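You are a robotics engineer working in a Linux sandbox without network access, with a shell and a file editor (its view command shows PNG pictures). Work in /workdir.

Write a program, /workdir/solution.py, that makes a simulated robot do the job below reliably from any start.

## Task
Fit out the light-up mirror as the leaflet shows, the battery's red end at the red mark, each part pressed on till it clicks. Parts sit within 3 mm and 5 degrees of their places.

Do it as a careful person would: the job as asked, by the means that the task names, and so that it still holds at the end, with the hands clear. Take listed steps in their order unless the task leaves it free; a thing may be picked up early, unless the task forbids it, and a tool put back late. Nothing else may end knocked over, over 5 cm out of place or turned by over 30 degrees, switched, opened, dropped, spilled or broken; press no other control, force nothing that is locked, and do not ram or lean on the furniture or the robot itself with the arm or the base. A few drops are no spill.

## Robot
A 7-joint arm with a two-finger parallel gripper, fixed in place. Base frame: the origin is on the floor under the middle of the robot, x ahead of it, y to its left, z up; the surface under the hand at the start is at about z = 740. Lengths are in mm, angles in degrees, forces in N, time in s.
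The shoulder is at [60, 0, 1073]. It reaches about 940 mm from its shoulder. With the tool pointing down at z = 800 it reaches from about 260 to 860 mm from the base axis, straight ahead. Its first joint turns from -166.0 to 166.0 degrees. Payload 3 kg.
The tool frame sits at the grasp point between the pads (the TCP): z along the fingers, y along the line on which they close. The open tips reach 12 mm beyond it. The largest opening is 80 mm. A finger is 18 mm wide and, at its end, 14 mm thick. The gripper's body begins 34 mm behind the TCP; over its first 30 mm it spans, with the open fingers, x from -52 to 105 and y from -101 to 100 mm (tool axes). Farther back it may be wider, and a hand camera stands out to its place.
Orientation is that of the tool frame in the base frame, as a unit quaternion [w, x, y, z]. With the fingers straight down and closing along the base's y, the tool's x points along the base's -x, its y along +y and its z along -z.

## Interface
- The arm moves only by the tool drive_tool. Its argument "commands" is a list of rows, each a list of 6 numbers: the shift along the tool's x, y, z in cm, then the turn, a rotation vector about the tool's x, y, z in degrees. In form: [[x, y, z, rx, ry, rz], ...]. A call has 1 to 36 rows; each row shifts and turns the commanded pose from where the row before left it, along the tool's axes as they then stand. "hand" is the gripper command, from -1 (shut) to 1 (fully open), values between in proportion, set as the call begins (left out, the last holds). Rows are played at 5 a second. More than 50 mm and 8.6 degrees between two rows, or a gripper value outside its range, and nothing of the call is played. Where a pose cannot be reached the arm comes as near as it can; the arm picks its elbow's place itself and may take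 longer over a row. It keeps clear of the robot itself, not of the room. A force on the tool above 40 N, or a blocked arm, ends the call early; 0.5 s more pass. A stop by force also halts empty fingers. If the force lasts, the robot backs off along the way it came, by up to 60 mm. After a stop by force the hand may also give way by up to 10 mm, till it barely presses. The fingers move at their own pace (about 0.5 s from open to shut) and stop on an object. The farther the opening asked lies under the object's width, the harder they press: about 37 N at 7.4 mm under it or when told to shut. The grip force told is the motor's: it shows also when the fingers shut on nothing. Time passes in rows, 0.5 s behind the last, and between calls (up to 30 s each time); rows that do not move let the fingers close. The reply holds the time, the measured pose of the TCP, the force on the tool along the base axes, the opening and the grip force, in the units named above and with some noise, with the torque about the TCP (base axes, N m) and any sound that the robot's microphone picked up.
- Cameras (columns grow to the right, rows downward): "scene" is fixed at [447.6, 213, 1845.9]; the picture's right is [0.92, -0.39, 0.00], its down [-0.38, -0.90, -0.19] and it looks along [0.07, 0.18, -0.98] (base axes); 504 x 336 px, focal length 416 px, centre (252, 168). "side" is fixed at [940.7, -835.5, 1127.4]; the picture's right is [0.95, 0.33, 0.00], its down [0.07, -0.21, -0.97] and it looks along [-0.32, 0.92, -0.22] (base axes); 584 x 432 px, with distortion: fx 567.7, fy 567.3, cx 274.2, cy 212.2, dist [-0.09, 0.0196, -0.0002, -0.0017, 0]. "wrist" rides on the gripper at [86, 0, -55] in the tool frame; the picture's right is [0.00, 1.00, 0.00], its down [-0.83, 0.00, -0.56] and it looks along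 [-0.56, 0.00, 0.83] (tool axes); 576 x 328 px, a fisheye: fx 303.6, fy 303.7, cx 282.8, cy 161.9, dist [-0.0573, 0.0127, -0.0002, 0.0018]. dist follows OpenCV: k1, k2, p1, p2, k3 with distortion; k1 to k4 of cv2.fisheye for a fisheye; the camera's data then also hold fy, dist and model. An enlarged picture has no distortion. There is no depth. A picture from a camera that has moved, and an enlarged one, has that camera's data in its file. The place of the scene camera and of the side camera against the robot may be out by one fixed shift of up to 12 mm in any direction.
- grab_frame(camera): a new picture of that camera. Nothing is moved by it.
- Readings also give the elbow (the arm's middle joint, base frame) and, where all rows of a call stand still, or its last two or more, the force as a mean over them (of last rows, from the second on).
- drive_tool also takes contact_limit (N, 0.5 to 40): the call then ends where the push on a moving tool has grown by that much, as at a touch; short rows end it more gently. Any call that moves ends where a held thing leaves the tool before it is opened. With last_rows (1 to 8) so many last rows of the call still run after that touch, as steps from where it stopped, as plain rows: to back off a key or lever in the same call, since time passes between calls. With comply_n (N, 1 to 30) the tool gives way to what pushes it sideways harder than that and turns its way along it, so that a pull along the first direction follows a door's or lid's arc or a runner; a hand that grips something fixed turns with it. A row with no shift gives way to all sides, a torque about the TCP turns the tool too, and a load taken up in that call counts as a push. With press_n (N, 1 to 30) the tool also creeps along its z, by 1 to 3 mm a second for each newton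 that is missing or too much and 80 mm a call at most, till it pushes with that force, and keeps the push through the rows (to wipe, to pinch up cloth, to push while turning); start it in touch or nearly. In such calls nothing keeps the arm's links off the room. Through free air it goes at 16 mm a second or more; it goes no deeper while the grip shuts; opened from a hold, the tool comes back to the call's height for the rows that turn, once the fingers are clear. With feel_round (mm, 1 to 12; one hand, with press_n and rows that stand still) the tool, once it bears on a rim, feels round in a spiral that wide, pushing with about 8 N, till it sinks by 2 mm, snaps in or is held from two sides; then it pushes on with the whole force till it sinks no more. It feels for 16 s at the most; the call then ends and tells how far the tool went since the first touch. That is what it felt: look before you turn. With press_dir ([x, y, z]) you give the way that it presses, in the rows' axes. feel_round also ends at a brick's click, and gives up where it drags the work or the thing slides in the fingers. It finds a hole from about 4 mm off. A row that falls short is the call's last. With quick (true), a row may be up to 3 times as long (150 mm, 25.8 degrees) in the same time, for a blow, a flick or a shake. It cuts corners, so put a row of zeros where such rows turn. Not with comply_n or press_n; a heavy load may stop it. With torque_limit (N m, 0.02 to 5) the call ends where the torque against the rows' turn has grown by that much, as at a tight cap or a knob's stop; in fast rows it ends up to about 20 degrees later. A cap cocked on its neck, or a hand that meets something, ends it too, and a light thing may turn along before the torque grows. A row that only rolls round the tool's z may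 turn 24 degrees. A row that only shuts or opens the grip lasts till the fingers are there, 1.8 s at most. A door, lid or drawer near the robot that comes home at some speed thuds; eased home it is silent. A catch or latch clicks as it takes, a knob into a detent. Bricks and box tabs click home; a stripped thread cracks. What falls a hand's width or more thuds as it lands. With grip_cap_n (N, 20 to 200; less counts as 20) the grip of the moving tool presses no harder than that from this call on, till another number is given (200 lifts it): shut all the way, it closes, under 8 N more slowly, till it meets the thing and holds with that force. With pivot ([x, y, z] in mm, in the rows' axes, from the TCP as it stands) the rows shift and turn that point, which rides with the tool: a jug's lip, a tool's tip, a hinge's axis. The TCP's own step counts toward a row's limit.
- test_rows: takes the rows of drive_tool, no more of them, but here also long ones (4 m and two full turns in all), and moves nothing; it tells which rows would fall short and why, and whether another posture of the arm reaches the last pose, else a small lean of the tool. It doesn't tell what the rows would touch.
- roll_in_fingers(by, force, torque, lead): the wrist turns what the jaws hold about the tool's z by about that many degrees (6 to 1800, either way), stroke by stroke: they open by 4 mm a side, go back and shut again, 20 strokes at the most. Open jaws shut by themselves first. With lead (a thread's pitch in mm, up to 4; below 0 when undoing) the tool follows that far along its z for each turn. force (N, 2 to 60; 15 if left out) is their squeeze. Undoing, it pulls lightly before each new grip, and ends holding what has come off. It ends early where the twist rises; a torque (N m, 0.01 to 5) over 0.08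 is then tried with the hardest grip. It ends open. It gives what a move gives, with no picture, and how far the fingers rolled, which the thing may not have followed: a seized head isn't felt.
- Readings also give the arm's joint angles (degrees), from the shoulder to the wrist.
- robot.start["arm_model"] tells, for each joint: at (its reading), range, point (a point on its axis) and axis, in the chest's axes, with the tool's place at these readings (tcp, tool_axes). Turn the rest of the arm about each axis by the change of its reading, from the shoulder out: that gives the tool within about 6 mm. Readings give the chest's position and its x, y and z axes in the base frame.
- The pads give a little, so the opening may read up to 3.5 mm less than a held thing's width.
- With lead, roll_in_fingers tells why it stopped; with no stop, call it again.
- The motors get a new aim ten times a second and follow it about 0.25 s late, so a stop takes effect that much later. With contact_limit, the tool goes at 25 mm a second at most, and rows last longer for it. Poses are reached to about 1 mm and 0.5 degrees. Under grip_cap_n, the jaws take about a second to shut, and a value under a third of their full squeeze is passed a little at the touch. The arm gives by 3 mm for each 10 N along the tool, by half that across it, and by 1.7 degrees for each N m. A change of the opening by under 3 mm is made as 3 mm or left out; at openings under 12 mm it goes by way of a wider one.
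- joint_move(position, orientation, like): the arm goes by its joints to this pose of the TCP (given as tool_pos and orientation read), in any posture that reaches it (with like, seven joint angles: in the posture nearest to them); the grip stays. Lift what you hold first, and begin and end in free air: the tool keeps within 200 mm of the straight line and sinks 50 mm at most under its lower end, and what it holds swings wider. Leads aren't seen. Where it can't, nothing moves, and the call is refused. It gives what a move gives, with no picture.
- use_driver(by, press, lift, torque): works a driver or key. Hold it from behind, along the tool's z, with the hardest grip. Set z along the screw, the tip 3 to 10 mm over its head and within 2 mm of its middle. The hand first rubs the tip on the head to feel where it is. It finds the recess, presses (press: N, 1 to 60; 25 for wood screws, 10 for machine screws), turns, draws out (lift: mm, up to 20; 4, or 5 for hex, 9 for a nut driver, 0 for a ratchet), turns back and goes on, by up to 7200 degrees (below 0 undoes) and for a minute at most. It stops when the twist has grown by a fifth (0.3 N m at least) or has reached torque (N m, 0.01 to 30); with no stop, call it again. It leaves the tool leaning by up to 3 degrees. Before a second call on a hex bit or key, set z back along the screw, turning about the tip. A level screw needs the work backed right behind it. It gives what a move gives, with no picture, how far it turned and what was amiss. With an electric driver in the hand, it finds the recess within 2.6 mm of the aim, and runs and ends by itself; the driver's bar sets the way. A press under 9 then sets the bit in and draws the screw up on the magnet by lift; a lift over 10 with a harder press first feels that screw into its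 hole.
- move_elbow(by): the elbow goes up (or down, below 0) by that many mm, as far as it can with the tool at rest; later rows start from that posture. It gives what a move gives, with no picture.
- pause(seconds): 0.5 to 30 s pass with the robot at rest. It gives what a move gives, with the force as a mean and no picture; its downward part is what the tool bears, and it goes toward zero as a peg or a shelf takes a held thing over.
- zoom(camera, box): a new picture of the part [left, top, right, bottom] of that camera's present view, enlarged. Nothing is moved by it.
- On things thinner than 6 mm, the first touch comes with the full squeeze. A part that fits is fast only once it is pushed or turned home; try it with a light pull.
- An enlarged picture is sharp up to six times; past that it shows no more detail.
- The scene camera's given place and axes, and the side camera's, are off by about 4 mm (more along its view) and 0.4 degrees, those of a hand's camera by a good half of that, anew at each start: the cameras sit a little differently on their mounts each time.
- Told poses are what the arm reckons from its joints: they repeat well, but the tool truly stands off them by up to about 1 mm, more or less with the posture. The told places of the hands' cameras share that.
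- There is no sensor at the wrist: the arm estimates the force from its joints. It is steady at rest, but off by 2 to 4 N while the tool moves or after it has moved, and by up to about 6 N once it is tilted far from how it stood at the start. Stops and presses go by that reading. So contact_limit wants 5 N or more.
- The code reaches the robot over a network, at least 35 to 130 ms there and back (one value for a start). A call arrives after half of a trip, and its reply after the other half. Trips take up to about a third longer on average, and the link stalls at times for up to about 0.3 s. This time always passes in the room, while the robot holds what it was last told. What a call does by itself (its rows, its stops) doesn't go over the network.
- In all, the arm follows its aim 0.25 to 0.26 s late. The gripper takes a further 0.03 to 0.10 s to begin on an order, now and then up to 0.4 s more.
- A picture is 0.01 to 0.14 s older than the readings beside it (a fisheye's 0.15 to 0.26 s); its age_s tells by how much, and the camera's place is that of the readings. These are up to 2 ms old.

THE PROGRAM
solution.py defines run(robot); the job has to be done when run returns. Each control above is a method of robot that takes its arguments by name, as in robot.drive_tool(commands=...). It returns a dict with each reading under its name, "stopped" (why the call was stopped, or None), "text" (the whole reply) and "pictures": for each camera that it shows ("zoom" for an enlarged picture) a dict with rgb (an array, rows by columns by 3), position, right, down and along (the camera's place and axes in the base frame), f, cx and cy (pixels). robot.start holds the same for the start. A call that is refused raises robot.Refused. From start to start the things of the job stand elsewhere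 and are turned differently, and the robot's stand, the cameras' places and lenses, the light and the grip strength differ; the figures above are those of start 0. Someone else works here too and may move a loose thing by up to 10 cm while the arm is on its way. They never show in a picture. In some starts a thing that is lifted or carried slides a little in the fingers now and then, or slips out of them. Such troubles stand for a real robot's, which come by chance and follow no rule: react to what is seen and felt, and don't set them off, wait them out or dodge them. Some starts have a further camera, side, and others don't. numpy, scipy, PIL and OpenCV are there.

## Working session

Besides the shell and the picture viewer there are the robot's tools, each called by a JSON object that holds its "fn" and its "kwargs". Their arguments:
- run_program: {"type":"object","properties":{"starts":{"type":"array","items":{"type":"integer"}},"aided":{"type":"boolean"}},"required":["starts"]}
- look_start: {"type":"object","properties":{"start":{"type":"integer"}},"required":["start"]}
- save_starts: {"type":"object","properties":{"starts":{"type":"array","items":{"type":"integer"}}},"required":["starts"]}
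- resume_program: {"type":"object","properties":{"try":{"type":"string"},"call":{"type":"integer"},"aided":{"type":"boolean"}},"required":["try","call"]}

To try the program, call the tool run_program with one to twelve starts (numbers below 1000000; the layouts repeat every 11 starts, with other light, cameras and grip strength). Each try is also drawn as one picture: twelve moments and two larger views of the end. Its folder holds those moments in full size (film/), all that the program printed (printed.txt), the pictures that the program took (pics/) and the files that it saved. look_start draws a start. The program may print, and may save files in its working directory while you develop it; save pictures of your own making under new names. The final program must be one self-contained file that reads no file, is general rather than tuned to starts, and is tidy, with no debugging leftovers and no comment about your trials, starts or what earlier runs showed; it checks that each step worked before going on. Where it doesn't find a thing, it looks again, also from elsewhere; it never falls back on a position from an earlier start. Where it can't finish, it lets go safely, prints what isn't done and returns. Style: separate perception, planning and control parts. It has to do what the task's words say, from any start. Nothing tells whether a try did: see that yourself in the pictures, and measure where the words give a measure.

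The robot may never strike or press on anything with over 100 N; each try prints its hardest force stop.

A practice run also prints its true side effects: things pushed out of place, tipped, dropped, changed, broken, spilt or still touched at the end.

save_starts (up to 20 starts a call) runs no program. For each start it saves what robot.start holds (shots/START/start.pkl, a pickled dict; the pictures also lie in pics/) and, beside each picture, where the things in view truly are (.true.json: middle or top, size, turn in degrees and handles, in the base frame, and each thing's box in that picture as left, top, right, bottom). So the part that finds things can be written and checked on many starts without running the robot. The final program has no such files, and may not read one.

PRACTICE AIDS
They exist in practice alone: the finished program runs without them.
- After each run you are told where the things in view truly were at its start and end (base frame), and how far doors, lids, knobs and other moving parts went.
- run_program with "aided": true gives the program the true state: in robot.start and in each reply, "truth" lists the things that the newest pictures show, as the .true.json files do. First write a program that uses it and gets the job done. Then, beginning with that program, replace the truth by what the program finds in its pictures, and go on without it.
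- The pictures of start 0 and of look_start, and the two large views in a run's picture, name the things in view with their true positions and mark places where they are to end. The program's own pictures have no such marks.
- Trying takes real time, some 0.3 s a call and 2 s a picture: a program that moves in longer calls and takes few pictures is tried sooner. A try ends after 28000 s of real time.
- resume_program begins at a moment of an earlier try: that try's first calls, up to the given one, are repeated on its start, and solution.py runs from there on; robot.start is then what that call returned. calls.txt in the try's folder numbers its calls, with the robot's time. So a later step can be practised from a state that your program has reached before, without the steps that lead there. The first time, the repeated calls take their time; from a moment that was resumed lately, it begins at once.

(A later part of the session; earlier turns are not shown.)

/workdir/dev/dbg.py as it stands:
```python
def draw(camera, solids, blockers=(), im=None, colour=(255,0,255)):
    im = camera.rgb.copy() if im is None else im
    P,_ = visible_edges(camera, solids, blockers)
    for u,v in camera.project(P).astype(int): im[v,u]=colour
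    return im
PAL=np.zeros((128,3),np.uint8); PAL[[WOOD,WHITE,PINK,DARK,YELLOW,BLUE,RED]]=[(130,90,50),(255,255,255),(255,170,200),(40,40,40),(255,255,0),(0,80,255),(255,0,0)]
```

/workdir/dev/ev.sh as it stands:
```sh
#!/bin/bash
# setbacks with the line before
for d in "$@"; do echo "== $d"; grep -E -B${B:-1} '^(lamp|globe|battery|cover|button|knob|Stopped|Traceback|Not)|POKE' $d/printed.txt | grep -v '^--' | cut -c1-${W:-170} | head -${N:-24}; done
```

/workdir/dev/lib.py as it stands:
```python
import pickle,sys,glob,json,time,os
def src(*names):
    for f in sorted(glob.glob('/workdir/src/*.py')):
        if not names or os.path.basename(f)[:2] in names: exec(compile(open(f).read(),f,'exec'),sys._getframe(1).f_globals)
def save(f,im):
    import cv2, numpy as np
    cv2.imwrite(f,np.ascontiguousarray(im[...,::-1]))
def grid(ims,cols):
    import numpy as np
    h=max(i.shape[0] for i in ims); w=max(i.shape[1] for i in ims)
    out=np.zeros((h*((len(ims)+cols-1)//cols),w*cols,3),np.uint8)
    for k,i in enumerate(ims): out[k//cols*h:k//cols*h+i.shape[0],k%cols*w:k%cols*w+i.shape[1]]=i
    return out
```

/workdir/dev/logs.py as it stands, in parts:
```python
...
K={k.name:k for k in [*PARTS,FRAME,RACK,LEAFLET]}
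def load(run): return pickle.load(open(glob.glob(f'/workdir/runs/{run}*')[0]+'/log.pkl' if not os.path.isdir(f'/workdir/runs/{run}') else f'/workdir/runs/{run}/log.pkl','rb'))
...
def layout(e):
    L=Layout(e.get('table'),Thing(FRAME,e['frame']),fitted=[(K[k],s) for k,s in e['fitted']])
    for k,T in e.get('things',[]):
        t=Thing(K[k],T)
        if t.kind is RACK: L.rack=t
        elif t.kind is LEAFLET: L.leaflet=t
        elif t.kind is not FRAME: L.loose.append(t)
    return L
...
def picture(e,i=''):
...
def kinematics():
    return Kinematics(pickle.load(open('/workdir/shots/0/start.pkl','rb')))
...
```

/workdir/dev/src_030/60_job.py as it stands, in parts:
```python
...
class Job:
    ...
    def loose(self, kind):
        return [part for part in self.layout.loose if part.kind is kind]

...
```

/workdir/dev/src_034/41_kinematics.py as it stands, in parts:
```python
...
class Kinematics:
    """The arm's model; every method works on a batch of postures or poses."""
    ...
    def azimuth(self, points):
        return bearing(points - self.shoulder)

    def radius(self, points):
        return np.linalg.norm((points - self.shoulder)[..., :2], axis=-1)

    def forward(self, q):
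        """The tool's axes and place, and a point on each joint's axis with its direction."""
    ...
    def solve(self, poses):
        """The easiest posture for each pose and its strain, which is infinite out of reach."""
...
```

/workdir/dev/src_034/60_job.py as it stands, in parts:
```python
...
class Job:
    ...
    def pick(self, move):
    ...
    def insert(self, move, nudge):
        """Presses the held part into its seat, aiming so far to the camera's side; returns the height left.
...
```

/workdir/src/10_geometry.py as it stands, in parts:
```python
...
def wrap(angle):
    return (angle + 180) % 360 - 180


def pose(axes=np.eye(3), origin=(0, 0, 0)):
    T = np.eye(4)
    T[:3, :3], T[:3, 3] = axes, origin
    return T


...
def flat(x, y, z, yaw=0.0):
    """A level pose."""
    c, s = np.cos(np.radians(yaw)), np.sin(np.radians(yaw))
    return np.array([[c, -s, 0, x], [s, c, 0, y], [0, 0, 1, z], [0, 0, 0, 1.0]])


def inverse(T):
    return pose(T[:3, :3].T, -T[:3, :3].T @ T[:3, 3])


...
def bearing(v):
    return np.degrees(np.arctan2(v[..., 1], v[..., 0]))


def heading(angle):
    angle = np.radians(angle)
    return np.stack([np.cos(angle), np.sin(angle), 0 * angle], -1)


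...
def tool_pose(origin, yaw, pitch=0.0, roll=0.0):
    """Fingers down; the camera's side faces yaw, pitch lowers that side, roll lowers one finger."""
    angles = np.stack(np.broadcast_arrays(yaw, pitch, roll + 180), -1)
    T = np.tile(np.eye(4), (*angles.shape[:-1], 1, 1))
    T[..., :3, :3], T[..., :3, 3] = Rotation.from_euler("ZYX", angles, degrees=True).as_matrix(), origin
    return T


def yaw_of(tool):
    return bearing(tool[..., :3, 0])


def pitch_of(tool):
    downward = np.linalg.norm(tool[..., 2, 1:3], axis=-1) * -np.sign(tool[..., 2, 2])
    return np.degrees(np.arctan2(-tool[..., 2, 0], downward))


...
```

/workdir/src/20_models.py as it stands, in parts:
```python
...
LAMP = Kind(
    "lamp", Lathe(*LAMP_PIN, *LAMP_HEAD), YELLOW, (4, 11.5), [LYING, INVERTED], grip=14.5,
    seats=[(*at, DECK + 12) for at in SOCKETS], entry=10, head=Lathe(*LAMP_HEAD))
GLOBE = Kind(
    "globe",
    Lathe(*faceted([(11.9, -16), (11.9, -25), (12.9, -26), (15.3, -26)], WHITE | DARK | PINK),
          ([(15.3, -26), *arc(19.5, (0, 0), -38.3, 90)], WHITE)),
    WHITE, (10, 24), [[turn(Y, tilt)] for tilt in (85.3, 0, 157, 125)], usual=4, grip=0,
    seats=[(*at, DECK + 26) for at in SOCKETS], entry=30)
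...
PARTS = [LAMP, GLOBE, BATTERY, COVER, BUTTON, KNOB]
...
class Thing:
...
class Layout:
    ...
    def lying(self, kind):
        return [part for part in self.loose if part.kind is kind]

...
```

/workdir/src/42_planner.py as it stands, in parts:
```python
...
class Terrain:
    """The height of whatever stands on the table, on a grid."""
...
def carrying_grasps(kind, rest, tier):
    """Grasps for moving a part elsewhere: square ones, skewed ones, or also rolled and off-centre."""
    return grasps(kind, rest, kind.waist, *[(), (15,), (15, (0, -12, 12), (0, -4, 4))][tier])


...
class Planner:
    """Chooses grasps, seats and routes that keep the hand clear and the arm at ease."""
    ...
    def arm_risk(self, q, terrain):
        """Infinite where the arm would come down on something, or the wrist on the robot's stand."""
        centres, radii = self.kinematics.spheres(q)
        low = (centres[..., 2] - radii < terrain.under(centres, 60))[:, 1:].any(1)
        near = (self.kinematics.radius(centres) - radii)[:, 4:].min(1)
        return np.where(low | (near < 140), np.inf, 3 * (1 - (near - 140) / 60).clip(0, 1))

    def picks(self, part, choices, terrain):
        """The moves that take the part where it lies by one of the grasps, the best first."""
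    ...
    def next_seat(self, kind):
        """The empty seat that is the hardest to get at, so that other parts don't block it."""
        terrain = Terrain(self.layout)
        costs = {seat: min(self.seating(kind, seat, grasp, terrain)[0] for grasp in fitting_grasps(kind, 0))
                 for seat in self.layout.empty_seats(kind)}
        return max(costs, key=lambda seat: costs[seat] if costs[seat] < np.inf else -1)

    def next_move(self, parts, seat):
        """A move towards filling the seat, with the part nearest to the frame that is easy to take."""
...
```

```bash
cd /workdir/dev && B=3 N=70 ./ev.sh ../runs/035_start103
```

```text
== ../runs/035_start103
     {'contact_limit': 31.0} [1.7, -0.5, -5.9] F [1.7, 1.1, 2.5] gap 37.6 snap stop
  #66 examine globe 0 [258.3, 811.5] moved [-0.4, 0.7, 0.0] 0 q1.00
t1160 pick globe [258.0, 811.0] pitch -30 gap 64 cost 5.8 -> [204.0, 603.0]
globe: the fingers did not close on the part
  #67 survey True [0, 1, 1, 1, 1, 1] odd [] [396.0, 396.3, 753.0]
globe: no way to take it was found
  #68 survey True [0, 1, 1, 1, 1, 1] odd [] [396.0, 396.3, 753.0]
globe: no way to take it was found
  ELBOW 75 rose 72 tool [0.2, -0.4, -0.2] [-35.0, -46.0, -61.0, 147.0, -43.0, 67.0, 79.0] [-77.0, -24.0, -23.0, 149.0, -11.0, 53.0, 54.0] 
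  #69 survey True [0, 1, 1, 1, 1, 1] odd [] [396.0, 396.3, 753.0]
globe: no way to take it was found
  ELBOW 99 rose 94 tool [0.2, 0.1, 0.1] [-20.0, 58.0, 69.0, 105.0, -62.0, 64.0, -108.0] [16.0, 31.0, 22.0, 110.0, -16.0, 43.0, -132.0] 
  #70 frame [0.9, 1.0, 0.3] [0.0, 0.0, 0.1] q0.93
  #71 sits [1.9, 4.5, 18.5] q0.17
globe: none that can be taken is to be seen
  #72 survey True [0, 1, 1, 1, 1, 1] odd [] [396.0, 396.3, 753.0]
globe: no way to take it was found
  #73 survey True [0, 1, 1, 1, 1, 1] odd [] [396.0, 396.3, 753.0]
globe: no way to take it was found
  #74 survey True [0, 1, 1, 1, 1, 1] odd [] [396.0, 396.3, 753.0]
globe: no way to take it was found
  SWEEP 1342.0
  #75 frame [1.3, 0.7, 0.2] [0.0, 0.0, 0.0] q0.91
  #76 sits [-6.0, 4.4, 4.6] q0.16
globe: none that can be taken is to be seen
  #77 survey True [0, 1, 1, 1, 1, 1] odd [] [396.0, 396.3, 753.0]
globe: no way to take it was found
  #78 survey True [0, 1, 1, 1, 1, 1] odd [] [396.0, 396.3, 753.0]
globe: no way to take it was found
  #79 survey True [0, 1, 1, 1, 1, 1] odd [] [396.0, 396.3, 753.0]
globe: no way to take it was found
  SWEEP 1466.9
  #80 frame [1.2, 0.7, 0.3] [0.0, 0.0, 0.0] q0.92
  #81 sits [1.2, 4.1, 17.0] q0.18
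globe: none that can be taken is to be seen
  #82 survey True [0, 1, 1, 1, 1, 1] odd [] [396.0, 396.3, 753.0]
globe: no way to take it was found
  #83 survey True [0, 1, 1, 1, 1, 1] odd [] [396.0, 396.3, 753.0]
globe: no way to take it was found
  #84 survey True [0, 1, 1, 1, 1, 1] odd [] [396.0, 396.3, 753.0]
globe: no way to take it was found
  UNTWIST 1658.3 [-74.6, -16.8, 133.9, 91.1, 2.6, 85.3, 11.2] [332.9, 529.8, 1138.9] -> [61.0, -15.0, 0.0, 115.0, 0.0, 80.0, -45.0]
      1662.9 [58.5, -15.0, 1.9, 115.0, 0.6, 80.1, -45.3] [293.5, 417.4, 1207.2] None
  #85 examine globe 3 [478.6, 403.8] moved [15.8, -9.4, 1.5] 27 q0.40
globe: the part is not where it was seen
  #86 examine globe 2 [365.6, 475.4] moved [-13.7, -12.9, -0.1] 140 q0.32
globe: the part is not where it was seen
  #87 frame [-1.6, -0.1, 0.0] [0.0, 0.0, 0.0] q0.95
  #88 sits [1.5, -7.2, 13.2] q0.17
globe: none that can be taken is to be seen
  #89 survey True [0, 1, 1, 1, 1, 1] odd [] [396.0, 396.3, 753.0]
globe: no way to take it was found
  #90 survey True [0, 1, 1, 1, 1, 1] odd [] [396.0, 396.3, 753.0]
globe: no way to take it was found
  #91 survey True [0, 1, 1, 1, 1, 1] odd [] [396.0, 396.3, 753.0]
globe: no way to take it was found
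  SWEEP 1745.7
  #92 frame [1.1, 0.7, 0.4] [0.0, 0.0, 0.0] q0.93
  #93 sits [-0.8, 4.7, 13.1] q0.17
globe: none that can be taken is to be seen
  #94 survey True [0, 1, 1, 1, 1, 1] odd [] [396.0, 396.3, 753.0]
globe: no way to take it was found
  #95 survey True [0, 1, 1, 1, 1, 1] odd [] [396.0, 396.3, 753.0]
globe: no way to take it was found
  #96 survey True [0, 1, 1, 1, 1, 1] odd [] [396.0, 396.3, 753.0]
globe: no way to take it was found
  ELBOW 98 rose 93 tool [0.1, 0.4, 0.5] [-20.0, 58.0, 69.0, 104.0, -62.0, 65.0, -108.0] [15.0, 31.0, 24.0, 108.0, -17.0, 44.0, -131.0] 
  #97 frame [1.1, 1.7, 0.7] [0.0, 0.0, 0.1] q0.94
  #98 sits [-1.5, 3.9, 10.9] q0.18
globe: none that can be taken is to be seen
```

```bash
cd /workdir/dev && python - <<'E'
from logs import *
g=load('035_start110'); h=load('035_start103')
a=[picture(g[i],i) for i in (39,40,42)]+[picture(h[66],66)]
b=[cv2.resize(picture(x,i),None,fx=.76,fy=.76,interpolation=cv2.INTER_AREA) for x,i in ((g[41],41),(h[67],67))]
top=grid(a,4); bot=grid(b,2); w=max(top.shape[1],bot.shape[1])
save('/workdir/m1.png',np.vstack([np.pad(x,((0,0),(0,w-x.shape[1]),(0,0))) for x in (top,bot)]))
E
ls ../runs/035_start110 ../runs/035_start110/film
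```

```text
../runs/035_start110:
calls.txt
film
film.png
log.pkl
pics
printed.txt
solution.py

../runs/035_start110/film:
00_0s.png
01_48s.png
02_85s.png
03_125s.png
04_181s.png
05_258s.png
06_354s.png
07_505s.png
08_693s.png
09_761s.png
10_831s.png
11_932s.png
```

View /workdir/m1.png

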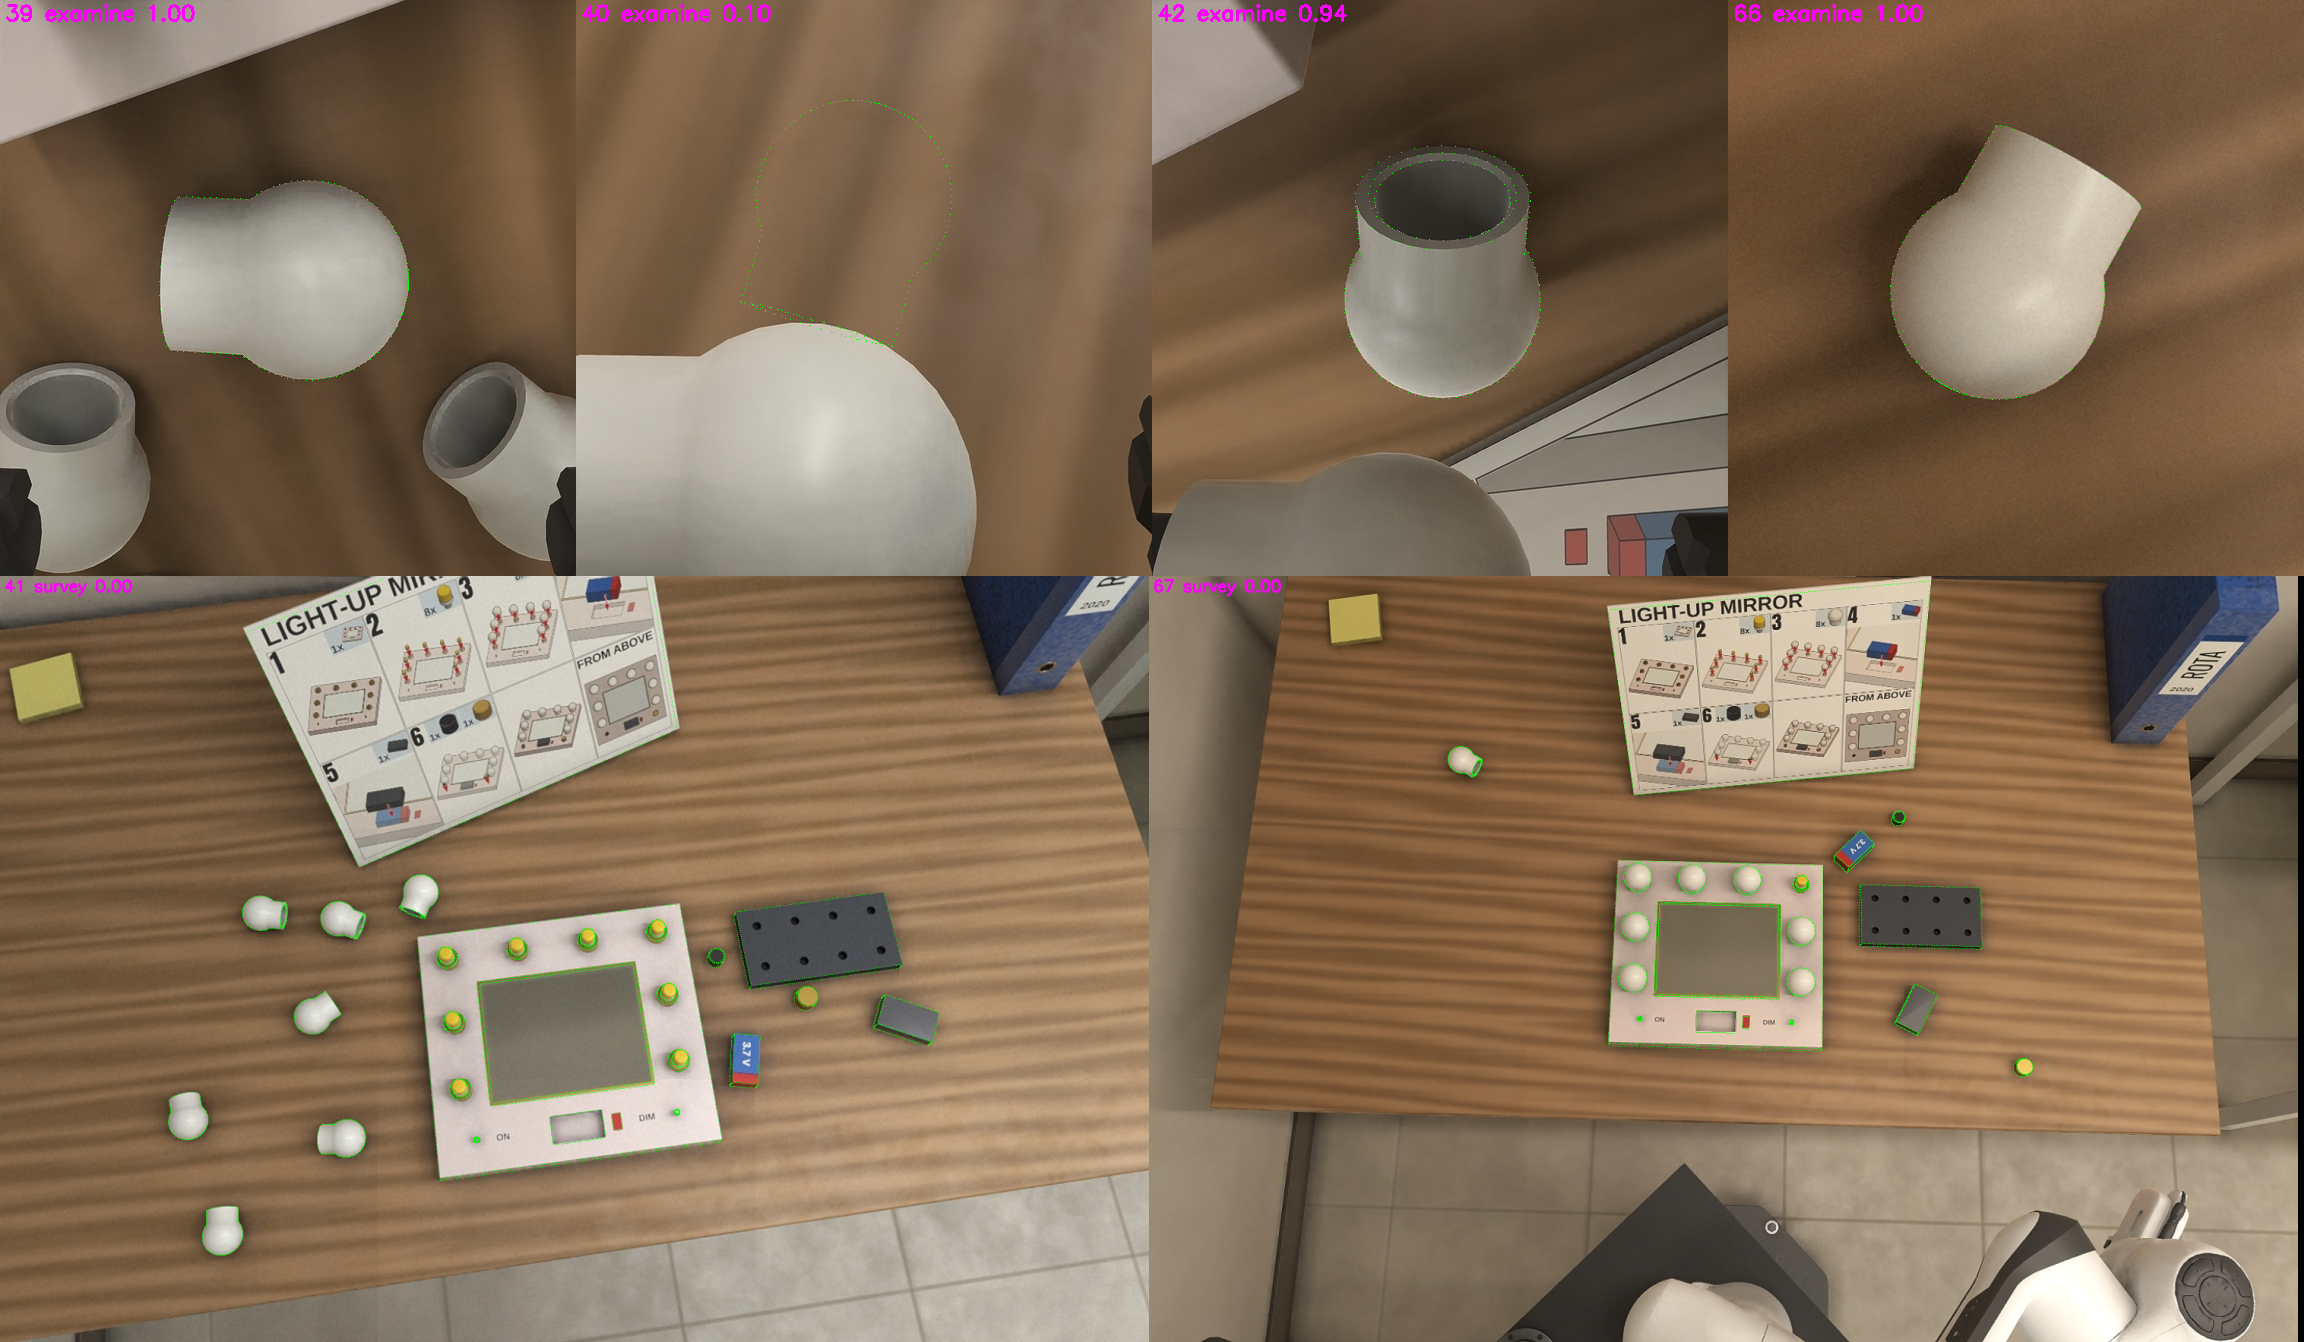

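```bash
cd /workdir/dev && grep -hE -A1 'pick globe' ../runs/0{21,22,26,28,30,34,35}_*/printed.txt | grep -E -B1 '^   gap (39|4[0-9])\.' | grep -v '^--' | paste - - | cut -c1-130 | head -20; echo; grep -hE 'pick globe' ../runs/0{28,30,34,35}_*/printed.txt | sed -E 's/.*gap ([0-9]+) cost.*/\1/' | sort | uniq -c; grep -n -E '^ *[0-9]+' ../runs/035_start103/calls.txt | awk '$0 ~ / 11(5[5-9]|6|7)[0-9.]* s/' | head -20; sed -n 1,5p ../runs/035_start103/calls.txt | cut -c1-200
cat > t54.py <<'E'
from logs import *
log=load('035_start103')
e=log[67]; L=layout(e)
Pl=Planner(Kinematics(pickle.load(open(f'/workdir/shots/{103%11}/start.pkl','rb'))),L)
p=L.lying(GLOBE)[0]; T=Terrain(L,p); print(p.middle,bearing(p.pose[:3,2]),Pl.kinematics.azimuth(p.middle),Pl.kinematics.radius(p.middle),Pl.kinematics.shoulder)
az=Pl.kinematics.azimuth(p.middle)
for pitch in (-54,-42,-30,-15,15,30,42,54):
    P=np.array([tool_pose(p.middle,az+y,pitch) for y in range(0,360,15)]); q,s=Pl.kinematics.solve(P)
    print(pitch,' '.join('%4.1f'%x if x<np.inf else '   .' for x in s+Pl.arm_risk(q,T)))
E
python t54.py
```

```text
t628 pick globe [424.0, 569.0] pitch -0 gap 61 cost 5.5 -> [150.0, 700.0]	   gap 45.4 37.2
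t903 pick globe [396.0, 754.0] pitch -15 gap 61 cost 5.6 -> [250.0, 651.0]	   gap 44.7 35.1
t1000 pick globe [397.0, 753.0] pitch -15 gap 61 cost 5.6 -> [250.0, 651.0]	   gap 44.9 31.7
t653 pick globe [424.0, 568.0] pitch -0 gap 61 cost 5.5 -> [50.0, 650.0]	   gap 44.4 43.1
t744 pick globe [320.0, 662.0] pitch 0 gap 61 cost 5.4 -> [50.0, 650.0]	   gap 44.9 35.6
t664 pick globe [424.0, 568.0] pitch -0 gap 61 cost 5.5 -> [50.0, 650.0]	   gap 45.4 37.3
t1222 pick globe [397.0, 754.0] pitch -15 gap 61 cost 5.6 -> [250.0, 651.0]	   gap 44.9 32.1
t914 pick globe [393.0, 755.0] pitch -15 gap 61 cost 5.6 -> [250.0, 651.0]	   gap 44.9 44.1
t755 pick globe [320.0, 663.0] pitch -0 gap 65 cost 6.4 -> [50.0, 700.0]	   gap 47.4 42.5
t661 pick globe [424.0, 569.0] pitch -0 gap 61 cost 5.5 -> [50.0, 650.0]	   gap 45.6 45.4
t1009 pick globe [310.0, 394.0] pitch -15 gap 61 cost 5.7 -> [300.0, 551.0]	   gap 45.1 33.7
t1062 pick globe [395.0, 754.0] pitch -15 gap 61 cost 5.6 -> [250.0, 651.0]	   gap 45.0 42.8
t975 pick globe [319.0, 662.0] pitch -0 gap 61 cost 5.4 -> [50.0, 650.0]	   gap 44.0 42.0
t677 pick globe [424.0, 568.0] pitch 0 gap 61 cost 5.5 -> [50.0, 650.0]	   gap 45.3 41.7
t935 pick globe [396.0, 754.0] pitch -15 gap 61 cost 5.6 -> [250.0, 651.0]	   gap 45.1 37.2
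t764 pick globe [320.0, 662.0] pitch -0 gap 61 cost 5.4 -> [50.0, 650.0]	   gap 45.1 40.0
t653 pick globe [424.0, 568.0] pitch 0 gap 61 cost 5.5 -> [50.0, 650.0]	   gap 42.8 28.7

      3 45
    592 52
      1 55
      2 56
     10 61
      4 64
      1 65
61:61 116.6 s drive_tool
527:527 1155.4 s drive_tool
528:528 1159.5 s drive_tool
529:529 1159.6 s zoom
530:530 1162.8 s drive_tool
531:531 1164.8 s drive_tool
532:532 1166.2 s drive_tool
533:533 1167.6 s drive_tool
534:534 1169.0 s drive_tool
535:535 1172.8 s drive_tool
536:536 1174.4 s drive_tool
537:537 1176.0 s drive_tool
538:538 1177.8 s drive_tool
1 0.8 s drive_tool
2 4.6 s drive_tool
3 4.7 s grab_frame
4 4.7 s zoom
5 4.8 s zoom
[325.11425923 871.72767135 758.23092657] 109.45791850232156 73.07610129544419 911.0721606112562 [5.990e+01 1.120e-01 1.073e+03]
-54    .    .    .    .    .    .    .    .    .    .    .    .    .    .    .    .    .    .    .    .    .    .    .    .
-42    .    .    .    .    .    .    .    .    .    .    .    .    .    .    .    .    .    .    .    .    .    .    .    .
-30    .    .    .    .    .    .    .    .    .    .    .    .    .    .    .    .    .    .    .    .    .    .    .    .
-15    .    .    .    .    .    .    .    .    .    .    .    .    .    .    .    .    .    .    .    .    .    .    .    .
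15    .    .    .    .    .    .    .    .    .    .    .    .    .    .    .    .    .    .    .    .    .    .    .    .
30    .    .    .    .    .    .    .    .    .    .    .    .    .    .    .    .    .    .    .    .    .    .    .    .
42    .    .    .    .    .    .    .    .    .    .    .    .    .    .    .    .    .    .    .    .    .    .    .    .
54    .    .    .    .    .    .    .    .    .    .    .    .    .    .    .    .    .    .    .    .    .    .    .    .
```

```bash
cd /workdir/dev && cat > t55.py <<'E'
from logs import *
log=load('035_start103')
e=log[67]; L=layout(e); L.loose=[p for p in L.loose if p.kind is not GLOBE]; p=Thing(GLOBE,log[66]['found']); L.loose.append(p)
Pl=Planner(Kinematics(pickle.load(open(f'/workdir/shots/{103%11}/start.pkl','rb'))),L)
m=Pl.next_move([p],Pl.next_seat(GLOBE)); print(m.cost,m.gap,m.grasp.width,m.grasp.span,m.pick.round(2),yaw_of(m.pick),pitch_of(m.pick),'axis',bearing(p.pose[:3,2]), p.middle, p.pose[:3,3], (inverse(m.pick)@p.pose).round(2))
T=Terrain(L,p)
for tier in range(2):
  print([(round(x.cost,1),x.gap,round(pitch_of(x.pick)),round(wrap(yaw_of(x.pick)-bearing(p.pose[:3,2])))) for x in Pl.picks(p,carrying_grasps(GLOBE,0,tier),T)][:14])
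print(sorted({(round(abs(np.degrees(np.arcsin(g.hold[2,1])))),g.span,g.width) for g in carrying_grasps(GLOBE,0,1)}))
print(sorted({(round(abs(np.degrees(np.arcsin(g.hold[2,1])))),g.span,g.width) for g in carrying_grasps(LAMP,0,1)}))
E
python t55.py; grep -hE -A1 'pick globe.*gap (55|56|6[2-9])' ../runs/0{21,22,26,28,30,34,35}_*/printed.txt | grep -v '^--' | paste - - | cut -c1-150
```

```text
5.782335074302598 64 38.976091480223715 51 [[ 8.0000e-01  3.9000e-01  4.6000e-01  2.5369e+02]
 [ 3.4000e-01 -9.2000e-01  1.9000e-01  8.1129e+02]
 [ 5.0000e-01  0.0000e+00 -8.7000e-01  7.6110e+02]
 [ 0.0000e+00  0.0000e+00  0.0000e+00  1.0000e+00]] 22.92882934077877 -29.999999999999993 axis 172.92882934077875 [258.32586408 811.46705742 758.23092657] [255.11142893 811.86579409 758.49722672] [[-0.56 -0.43 -0.71  0.03]
 [-0.04  0.87 -0.5   0.02]
 [ 0.83 -0.25 -0.5   3.02]
 [ 0.    0.    0.    1.  ]]
[(np.float64(2.6), 61, 15, 90), (np.float64(2.8), 61, -15, -90), (np.float64(3.4), 54, 15, 90), (np.float64(3.6), 54, -15, -90), (np.float64(3.7), 61, -30, -90), (np.float64(3.7), 61, 30, 90), (np.float64(4.5), 54, -30, -90), (np.float64(4.5), 54, 30, 90), (np.float64(6.2), 61, -42, -90), (np.float64(7.0), 54, -42, -90)]
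[(np.float64(2.6), 61, 15, 90), (np.float64(2.7), 64, -30, -150), (np.float64(2.7), 64, 30, 30), (np.float64(2.8), 61, -15, -90), (np.float64(3.0), 65, -42, -150), (np.float64(3.0), 65, 15, 75), (np.float64(3.1), 65, -15, -105), (np.float64(3.1), 65, 15, 105), (np.float64(3.4), 54, 15, 90), (np.float64(3.5), 65, -54, -150), (np.float64(3.5), 57, -30, -150), (np.float64(3.5), 57, 30, 30), (np.float64(3.6), 54, -15, -90), (np.float64(3.7), 61, -30, -90)]
[(0, 39, np.float64(38.976091480223715)), (15, 39, np.float64(38.976091480223715)), (15, 41, np.float64(38.976091480223715)), (15, 43, np.float64(38.976091480223715)), (30, 47, np.float64(38.976091480223715)), (30, 48, np.float64(38.976091480223715)), (30, 49, np.float64(38.976091480223715)), (30, 51, np.float64(38.976091480223715)), (30, 52, np.float64(38.976091480223715)), (45, 54, np.float64(38.976091480223715)), (60, 55, np.float64(38.976091480223715)), (74, 52, np.float64(45.5)), (85, 48, np.float64(45.5))]
[(0, 16, np.float64(16.0)), (15, 19, np.float64(16.0)), (30, 23, np.float64(16.0)), (30, 24, np.float64(16.0)), (45, 28, np.float64(16.0)), (60, 30, np.float64(16.0)), (75, 30, np.float64(28.2)), (90, 28, np.float64(28.2))]
t951 pick globe [422.0, 800.0] pitch -54 gap 55 cost 6.0 -> [251.0, 651.0]	   gap 37.4 41.2
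t1168 pick globe [258.0, 811.0] pitch -30 gap 64 cost 5.8 -> [204.0, 603.0]	   gap 37.8 30.8
t915 pick globe [422.0, 799.0] pitch -54 gap 55 cost 6.0 -> [298.0, 651.0]	   gap 37.4 33.7
t959 pick globe [421.0, 800.0] pitch -54 gap 55 cost 6.0 -> [251.0, 651.0]	   gap 37.6 33.8
t921 pick globe [675.0, 73.0] pitch -15 gap 65 cost 6.2 -> [551.0, 199.0]	globe: the fingers did not close on the part
t957 pick globe [677.0, 72.0] pitch -15 gap 65 cost 6.9 -> [551.0, 199.0]	globe: the fingers did not close on the part
t942 pick globe [422.0, 799.0] pitch -54 gap 55 cost 5.9 -> [251.0, 651.0]	   gap 37.4 41.5
t1172 pick globe [258.0, 811.0] pitch -30 gap 64 cost 5.8 -> [204.0, 603.0]	   gap 37.4 41.4
t755 pick globe [320.0, 663.0] pitch -0 gap 65 cost 6.4 -> [50.0, 700.0]	   gap 47.4 42.5
t1209 pick globe [258.0, 810.0] pitch -30 gap 64 cost 5.8 -> [204.0, 603.0]	   gap 37.6 34.8
t1004 pick globe [421.0, 800.0] pitch -54 gap 56 cost 6.0 -> [251.0, 651.0]	   gap 37.4 32.5
t1239 pick globe [258.0, 811.0] pitch -30 gap 64 cost 5.8 -> [204.0, 603.0]	   gap 37.3 41.3
t999 pick globe [422.0, 799.0] pitch -54 gap 56 cost 6.0 -> [251.0, 651.0]	   gap 37.4 34.0
t1160 pick globe [258.0, 811.0] pitch -30 gap 64 cost 5.8 -> [204.0, 603.0]	globe: the fingers did not close on the part
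```

```bash
cd /workdir && cat > solution.py <<'E'
import numpy as np
def run(robot):
    def show(tag):
        r = robot.grab_frame(camera="scene")
        print(tag, r.get('tool_pos'), r.get('finger_gap'), [t for t in r.get('truth', []) if 'globe' in str(t) and t.get('middle', [0, 0])[1] > 700])
        robot.grab_frame(camera="wrist")
    print(robot.start['tool_pos'], robot.start['finger_gap'], robot.start['text'][:300])
    show('before')
    robot.drive_tool(commands=[[0.0] * 6] * 3, hand=-1.0)
    show('closed')
    robot.pause(seconds=3)
    show('later')
E
```

```text
(no output)
```

{"fn": "resume_program", "kwargs": {"try": "035_start103", "call": 535, "aided": true}}

```text
start 103: the program ran to its end; ended at 1179 s after 8 calls; force stops 0; side effects: none; picture: runs/036_start103/film.png
truly, at the start (base frame, mm): mirror frame middle [396.0, 396.0, 759.0], turned -45.0 degrees; plug-in lamp middle [625.0, 141.0, 748.0], turned -113.0 degrees; frosted globe middle [485.0, 563.0, 758.0], turned -51.0 degrees; plug-in lamp middle [808.0, 314.0, 748.0], turned 49.0 degrees; frosted globe middle [222.0, 604.0, 758.0], turned -108.0 degrees; plug-in lamp middle [556.0, 523.0, 748.0], turned -126.0 degrees; frosted globe middle [111.0, 678.0, 758.0], turned -126.0 degrees; plug-in lamp middle [536.0, 7.0, 748.0], turned 143.0 degrees; frosted globe middle [258.0, 811.0, 758.0], turned -97.0 degrees; plug-in lamp middle [734.0, 299.0, 748.0], turned 86.0 degrees; frosted globe middle [199.0, 515.0, 758.0], turned -177.0 degrees; plug-in lamp middle [474.0, 182.0, 748.0], turned -132.0 degrees; frosted globe middle [318.0, 634.0, 758.0], turned -57.0 degrees; plug-in lamp middle [788.0, 156.0, 748.0], turned -116.0 degrees; frosted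 globe middle [305.0, 236.0, 758.0], turned -29.0 degrees; plug-in lamp middle [631.0, 72.0, 748.0], turned -151.0 degrees
truly, at the end (base frame, mm): mirror frame middle [397.0, 397.0, 759.0], turned -45.0 degrees; plug-in lamp middle [447.0, 282.0, 782.0], turned -2.0 degrees; frosted globe middle [447.0, 282.0, 789.0], turned -75.0 degrees; plug-in lamp middle [550.0, 386.0, 782.0], turned -1.0 degrees; frosted globe middle [495.0, 440.0, 789.0], turned -75.0 degrees; plug-in lamp middle [282.0, 446.0, 782.0], turned 59.0 degrees; frosted globe middle [386.0, 549.0, 789.0], turned -44.0 degrees; plug-in lamp middle [495.0, 440.0, 782.0], turned 46.0 degrees; frosted globe middle [325.0, 872.0, 758.0], turned 20.0 degrees; plug-in lamp middle [334.0, 498.0, 782.0], turned 62.0 degrees; frosted globe middle [498.0, 334.0, 789.0], turned -75.0 degrees; plug-in lamp middle [386.0, 549.0, 782.0], turned 54.0 degrees; frosted globe middle [334.0, 498.0, 789.0], turned -60.0 degrees; plug-in lamp middle [440.0, 495.0, 782.0], turned 47.0 degrees; frosted globe middle [282.0, 446.0, 789.0], turned -60.0 degrees; plug-in lamp middle [498.0, 334.0, 782.0], turned 15.0 degrees
[254.5, 811.7, 761.1] 64.5 time_s: 1172.8
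tool_pos: [254.5, 811.7, 761.1]
orientation: [-0.054, 0.946, 0.194, 0.253]
wrist_force: [1.0, 1.4, -1.4]
moment: [-0.1, 0.16, 0.0]
finger_gap: 64.5
grip_force: 0.1
joint angles: [82.5, 76.6, -5.3, 45.9, -29.1, 44.9, -102.6]
elbow: [109.9, 323.2, 1066.0]
joints allow a turn about the t
before None None []
closed None None []
later None None []
```

```bash
cd /workdir && ls runs/036_start103/pics | tail -20; python - <<'E'
import glob,sys; sys.path.insert(0,'dev')
import cv2,numpy as np
from lib import grid
fs=sorted(glob.glob('/workdir/runs/036_start103/pics/*.png'))[-6:]; print(fs)
ims=[cv2.imread(f) for f in fs]; ims=ims[0::2]+ims[1::2]
cv2.imwrite('/workdir/m1.png',grid(ims,3))
E
```

```text
593_scene.json
593_scene.png
594_wrist.json
594_wrist.png
596_scene.json
596_scene.png
597_wrist.json
597_wrist.png
599_scene.json
599_scene.png
600_wrist.json
600_wrist.png
['/workdir/runs/036_start103/pics/593_scene.png', '/workdir/runs/036_start103/pics/594_wrist.png', '/workdir/runs/036_start103/pics/596_scene.png', '/workdir/runs/036_start103/pics/597_wrist.png', '/workdir/runs/036_start103/pics/599_scene.png', '/workdir/runs/036_start103/pics/600_wrist.png']
```

View /workdir/m1.png

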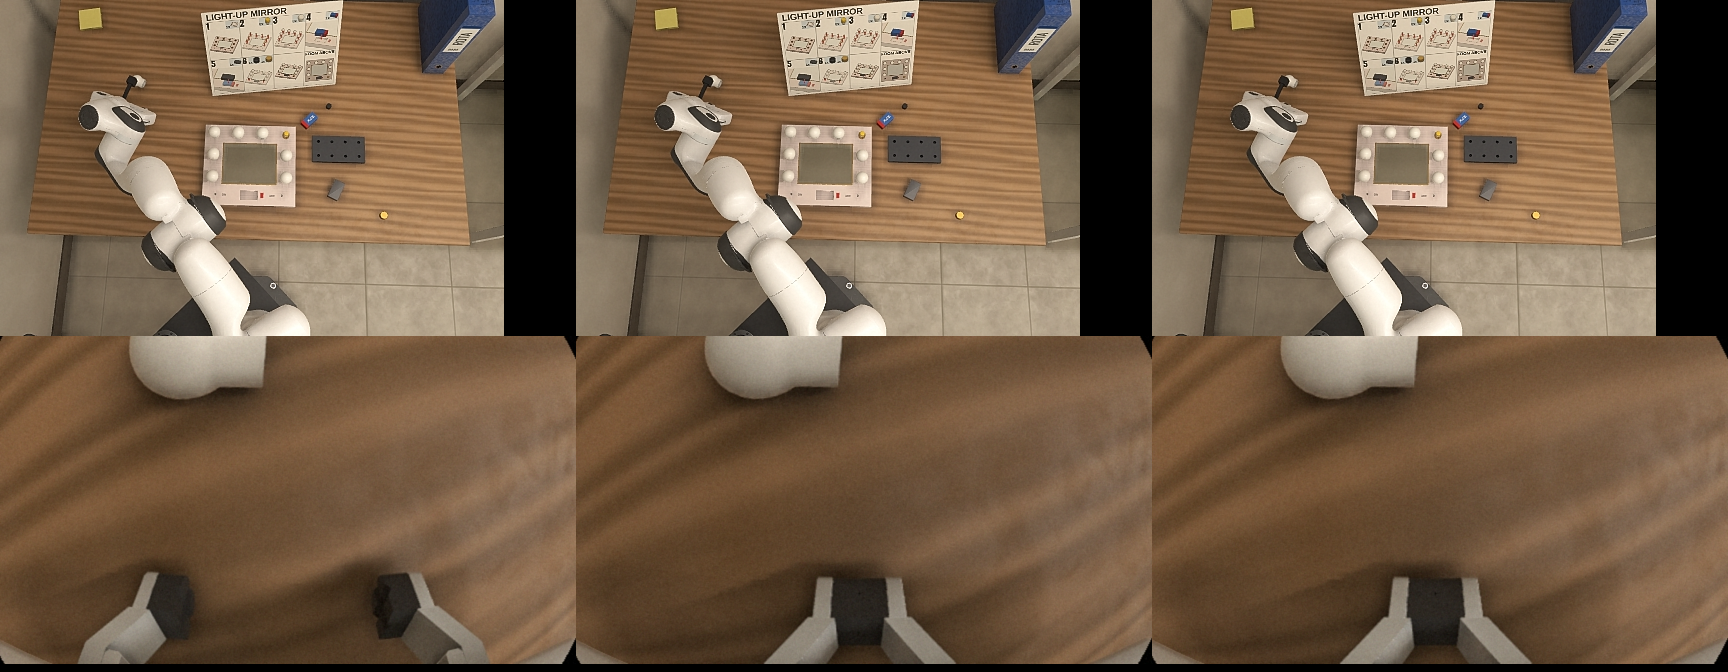

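```bash
cd /workdir/dev && cat > t56.py <<'E'
from logs import *
log=load('035_start103'); e=log[67]; L=layout(e)
Kn=Kinematics(pickle.load(open(f'/workdir/shots/{103%11}/start.pkl','rb'))); Pl=Planner(Kn,L)
if len(sys.argv)<2:
    print(np.degrees(Kn.limits).round().tolist())
    f=lambda q:-np.linalg.norm(Kn.forward(q[None])[1][0]-Kn.shoulder)
    r=optimize.minimize(f,np.array([0,1.2,0,.6,0,.8,0.]),bounds=Kn.limits); print(-r.fun,np.degrees(r.x).round(),Kn.points.round().tolist())
    for pitch in (0,-15,-30,-42,-54,-65,15,30,42,54):
        out=[]
        for yaw in (0,30,60,90,120,150,180):
            rs=np.arange(780,930,2.); P=np.array([tool_pose([*(Kn.shoulder+r*heading(60))[:2],758],60+yaw,pitch) for r in rs]); s=Kn.solve(P)[1]
            out.append(int(rs[s<np.inf].max()) if (s<np.inf).any() else 0)
        print(pitch,out)
for kind in [K[k] for k in sys.argv[1:]]:
    L.fitted=[(k,s) for k in PARTS[:PARTS.index(kind)] for s in k.seats]; seat=Pl.next_seat(kind)
    for r in (840,860,875,890,900,910):
        row=[]
        for yaw in range(0,360,30):
            p=Thing(kind,flat(*(Kn.shoulder+r*heading(75))[:2],740,75+yaw)@kind.rests[0]); L.loose=[p]
            m=Pl.next_move([p],seat); row.append('%4.0f/%2.0f'%(pitch_of(m.pick),m.gap) if m else '      .')
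            if p.stands_round: break
        print(kind.name,r,*row,flush=True)
E
python t56.py; (python t56.py globe battery knob > o1.txt & python t56.py lamp cover button > o2.txt; wait); cat o1.txt o2.txt
```

```text
[[-164.0, 164.0], [-99.0, 99.0], [-164.0, 164.0], [6.0, 174.0], [-164.0, 164.0], [-33.0, 179.0], [-209.0, 119.0]]
944.3284682020727 [   1.   67.   13.   27.   -0.   11. -167.] [[60.0, 0.0, 1073.0], [60.0, 0.0, 1073.0], [20.0, -86.0, 1374.0], [53.0, -14.0, 1399.0], [208.0, 325.0, 1277.0], [208.0, 325.0, 1277.0], [244.0, 405.0, 1170.0]]
0 [800, 796, 796, 800, 800, 800, 800]
-15 [844, 828, 822, 796, 0, 0, 0]
-30 [876, 842, 836, 788, 0, 0, 0]
-42 [888, 838, 844, 0, 0, 0, 0]
-54 [886, 814, 844, 0, 0, 0, 0]
-65 [868, 0, 842, 0, 0, 0, 0]
15 [0, 0, 0, 796, 822, 838, 844]
30 [0, 0, 0, 790, 836, 866, 876]
42 [0, 0, 0, 780, 844, 880, 888]
54 [0, 0, 0, 0, 846, 886, 886]
globe 840  -15/52   15/52  -42/52  -15/61  -54/52  -54/52   15/52   30/52  -54/52   15/61  -30/52  -30/52
globe 860  -30/52   30/52  -42/52  -30/61  -42/54  -54/52   30/52   30/52  -42/54   30/61  -30/62  -30/52
globe 875  -42/52  -30/62  -42/61  -30/61  -42/65  -54/52   30/52   30/52  -42/61   30/61  -42/65  -42/52
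globe 890  -42/52  -42/65  -42/65  -42/61  -54/65  -54/52  -42/52  -42/65  -42/65  -42/61  -42/68  -42/55
globe 900       .       .       .       .       .       .       .       .       .       .       .       .
globe 910       .       .       .       .       .       .       .       .       .       .       .       .
battery 840  -15/41   15/41  -15/67   15/67   15/67  -30/41  -15/41   15/41  -30/67   15/67   30/67  -30/41
battery 860  -30/41   30/41   30/67   30/67   30/67  -30/41  -30/41  -42/72  -30/67  -30/67   30/67  -30/41
battery 875  -30/41   30/64  -42/67   30/67   30/73  -30/64  -30/41  -30/64  -42/67  -30/67  -42/64  -42/41
battery 890  -42/41  -42/64  -42/72  -42/67  -42/73  -42/64  -42/54  -42/64  -42/72  -42/67  -42/73  -42/54
battery 900       .       .       .       .       .       .       .       .       .       .       .       .
battery 910       .       .       .       .       .       .       .       .       .       .       .       .
knob 840   15/37
knob 860   30/37
knob 875   30/37
knob 890  -42/37
knob 900       .
knob 910       .
lamp 840  -15/29  -30/32  -42/32  -15/41  -50/29  -50/29   15/29   30/29  -50/29   15/41  -30/32  -30/32
lamp 860  -30/32   30/32  -50/32  -30/41  -42/32  -50/29   30/29   30/29  -50/32   30/41  -50/32  -30/32
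lamp 875  -42/32  -30/37  -42/41  -30/41  -42/37  -50/29   30/29   30/32  -42/41   30/41  -42/37  -42/29
lamp 890  -42/29  -42/37  -42/43  -42/41  -50/36  -50/29  -50/29  -42/37  -42/43  -42/41  -42/43  -50/32
lamp 900       .       .       .       .       .       .  -50/29       .       .       .       .       .
lamp 910       .       .       .       .       .       .       .       .       .       .       .       .
cover 840  -15/48   30/48  -15/74   15/74   15/74  -30/48  -15/48   30/48  -15/74   15/74   15/74  -30/48
cover 860  -30/48   30/48   30/74   30/74   30/74  -30/48  -30/48   30/48   30/74   30/74   30/74  -30/48
cover 875  -30/48   30/74  -42/74   30/74  -42/74  -42/48  -30/48   30/74  -42/74   30/74  -42/74  -42/48
cover 890  -42/48  -42/74  -42/81  -42/74  -42/83  -42/63  -42/48  -42/74  -42/81  -42/74  -42/83  -42/63
cover 900       .       .       .       .       .       .       .       .       .       .       .       .
cover 910       .       .       .       .       .       .       .       .       .       .       .       .
button 840   15/31
button 860  -30/31
button 875  -30/31
button 890  -42/31
button 900       .
button 910       .
```

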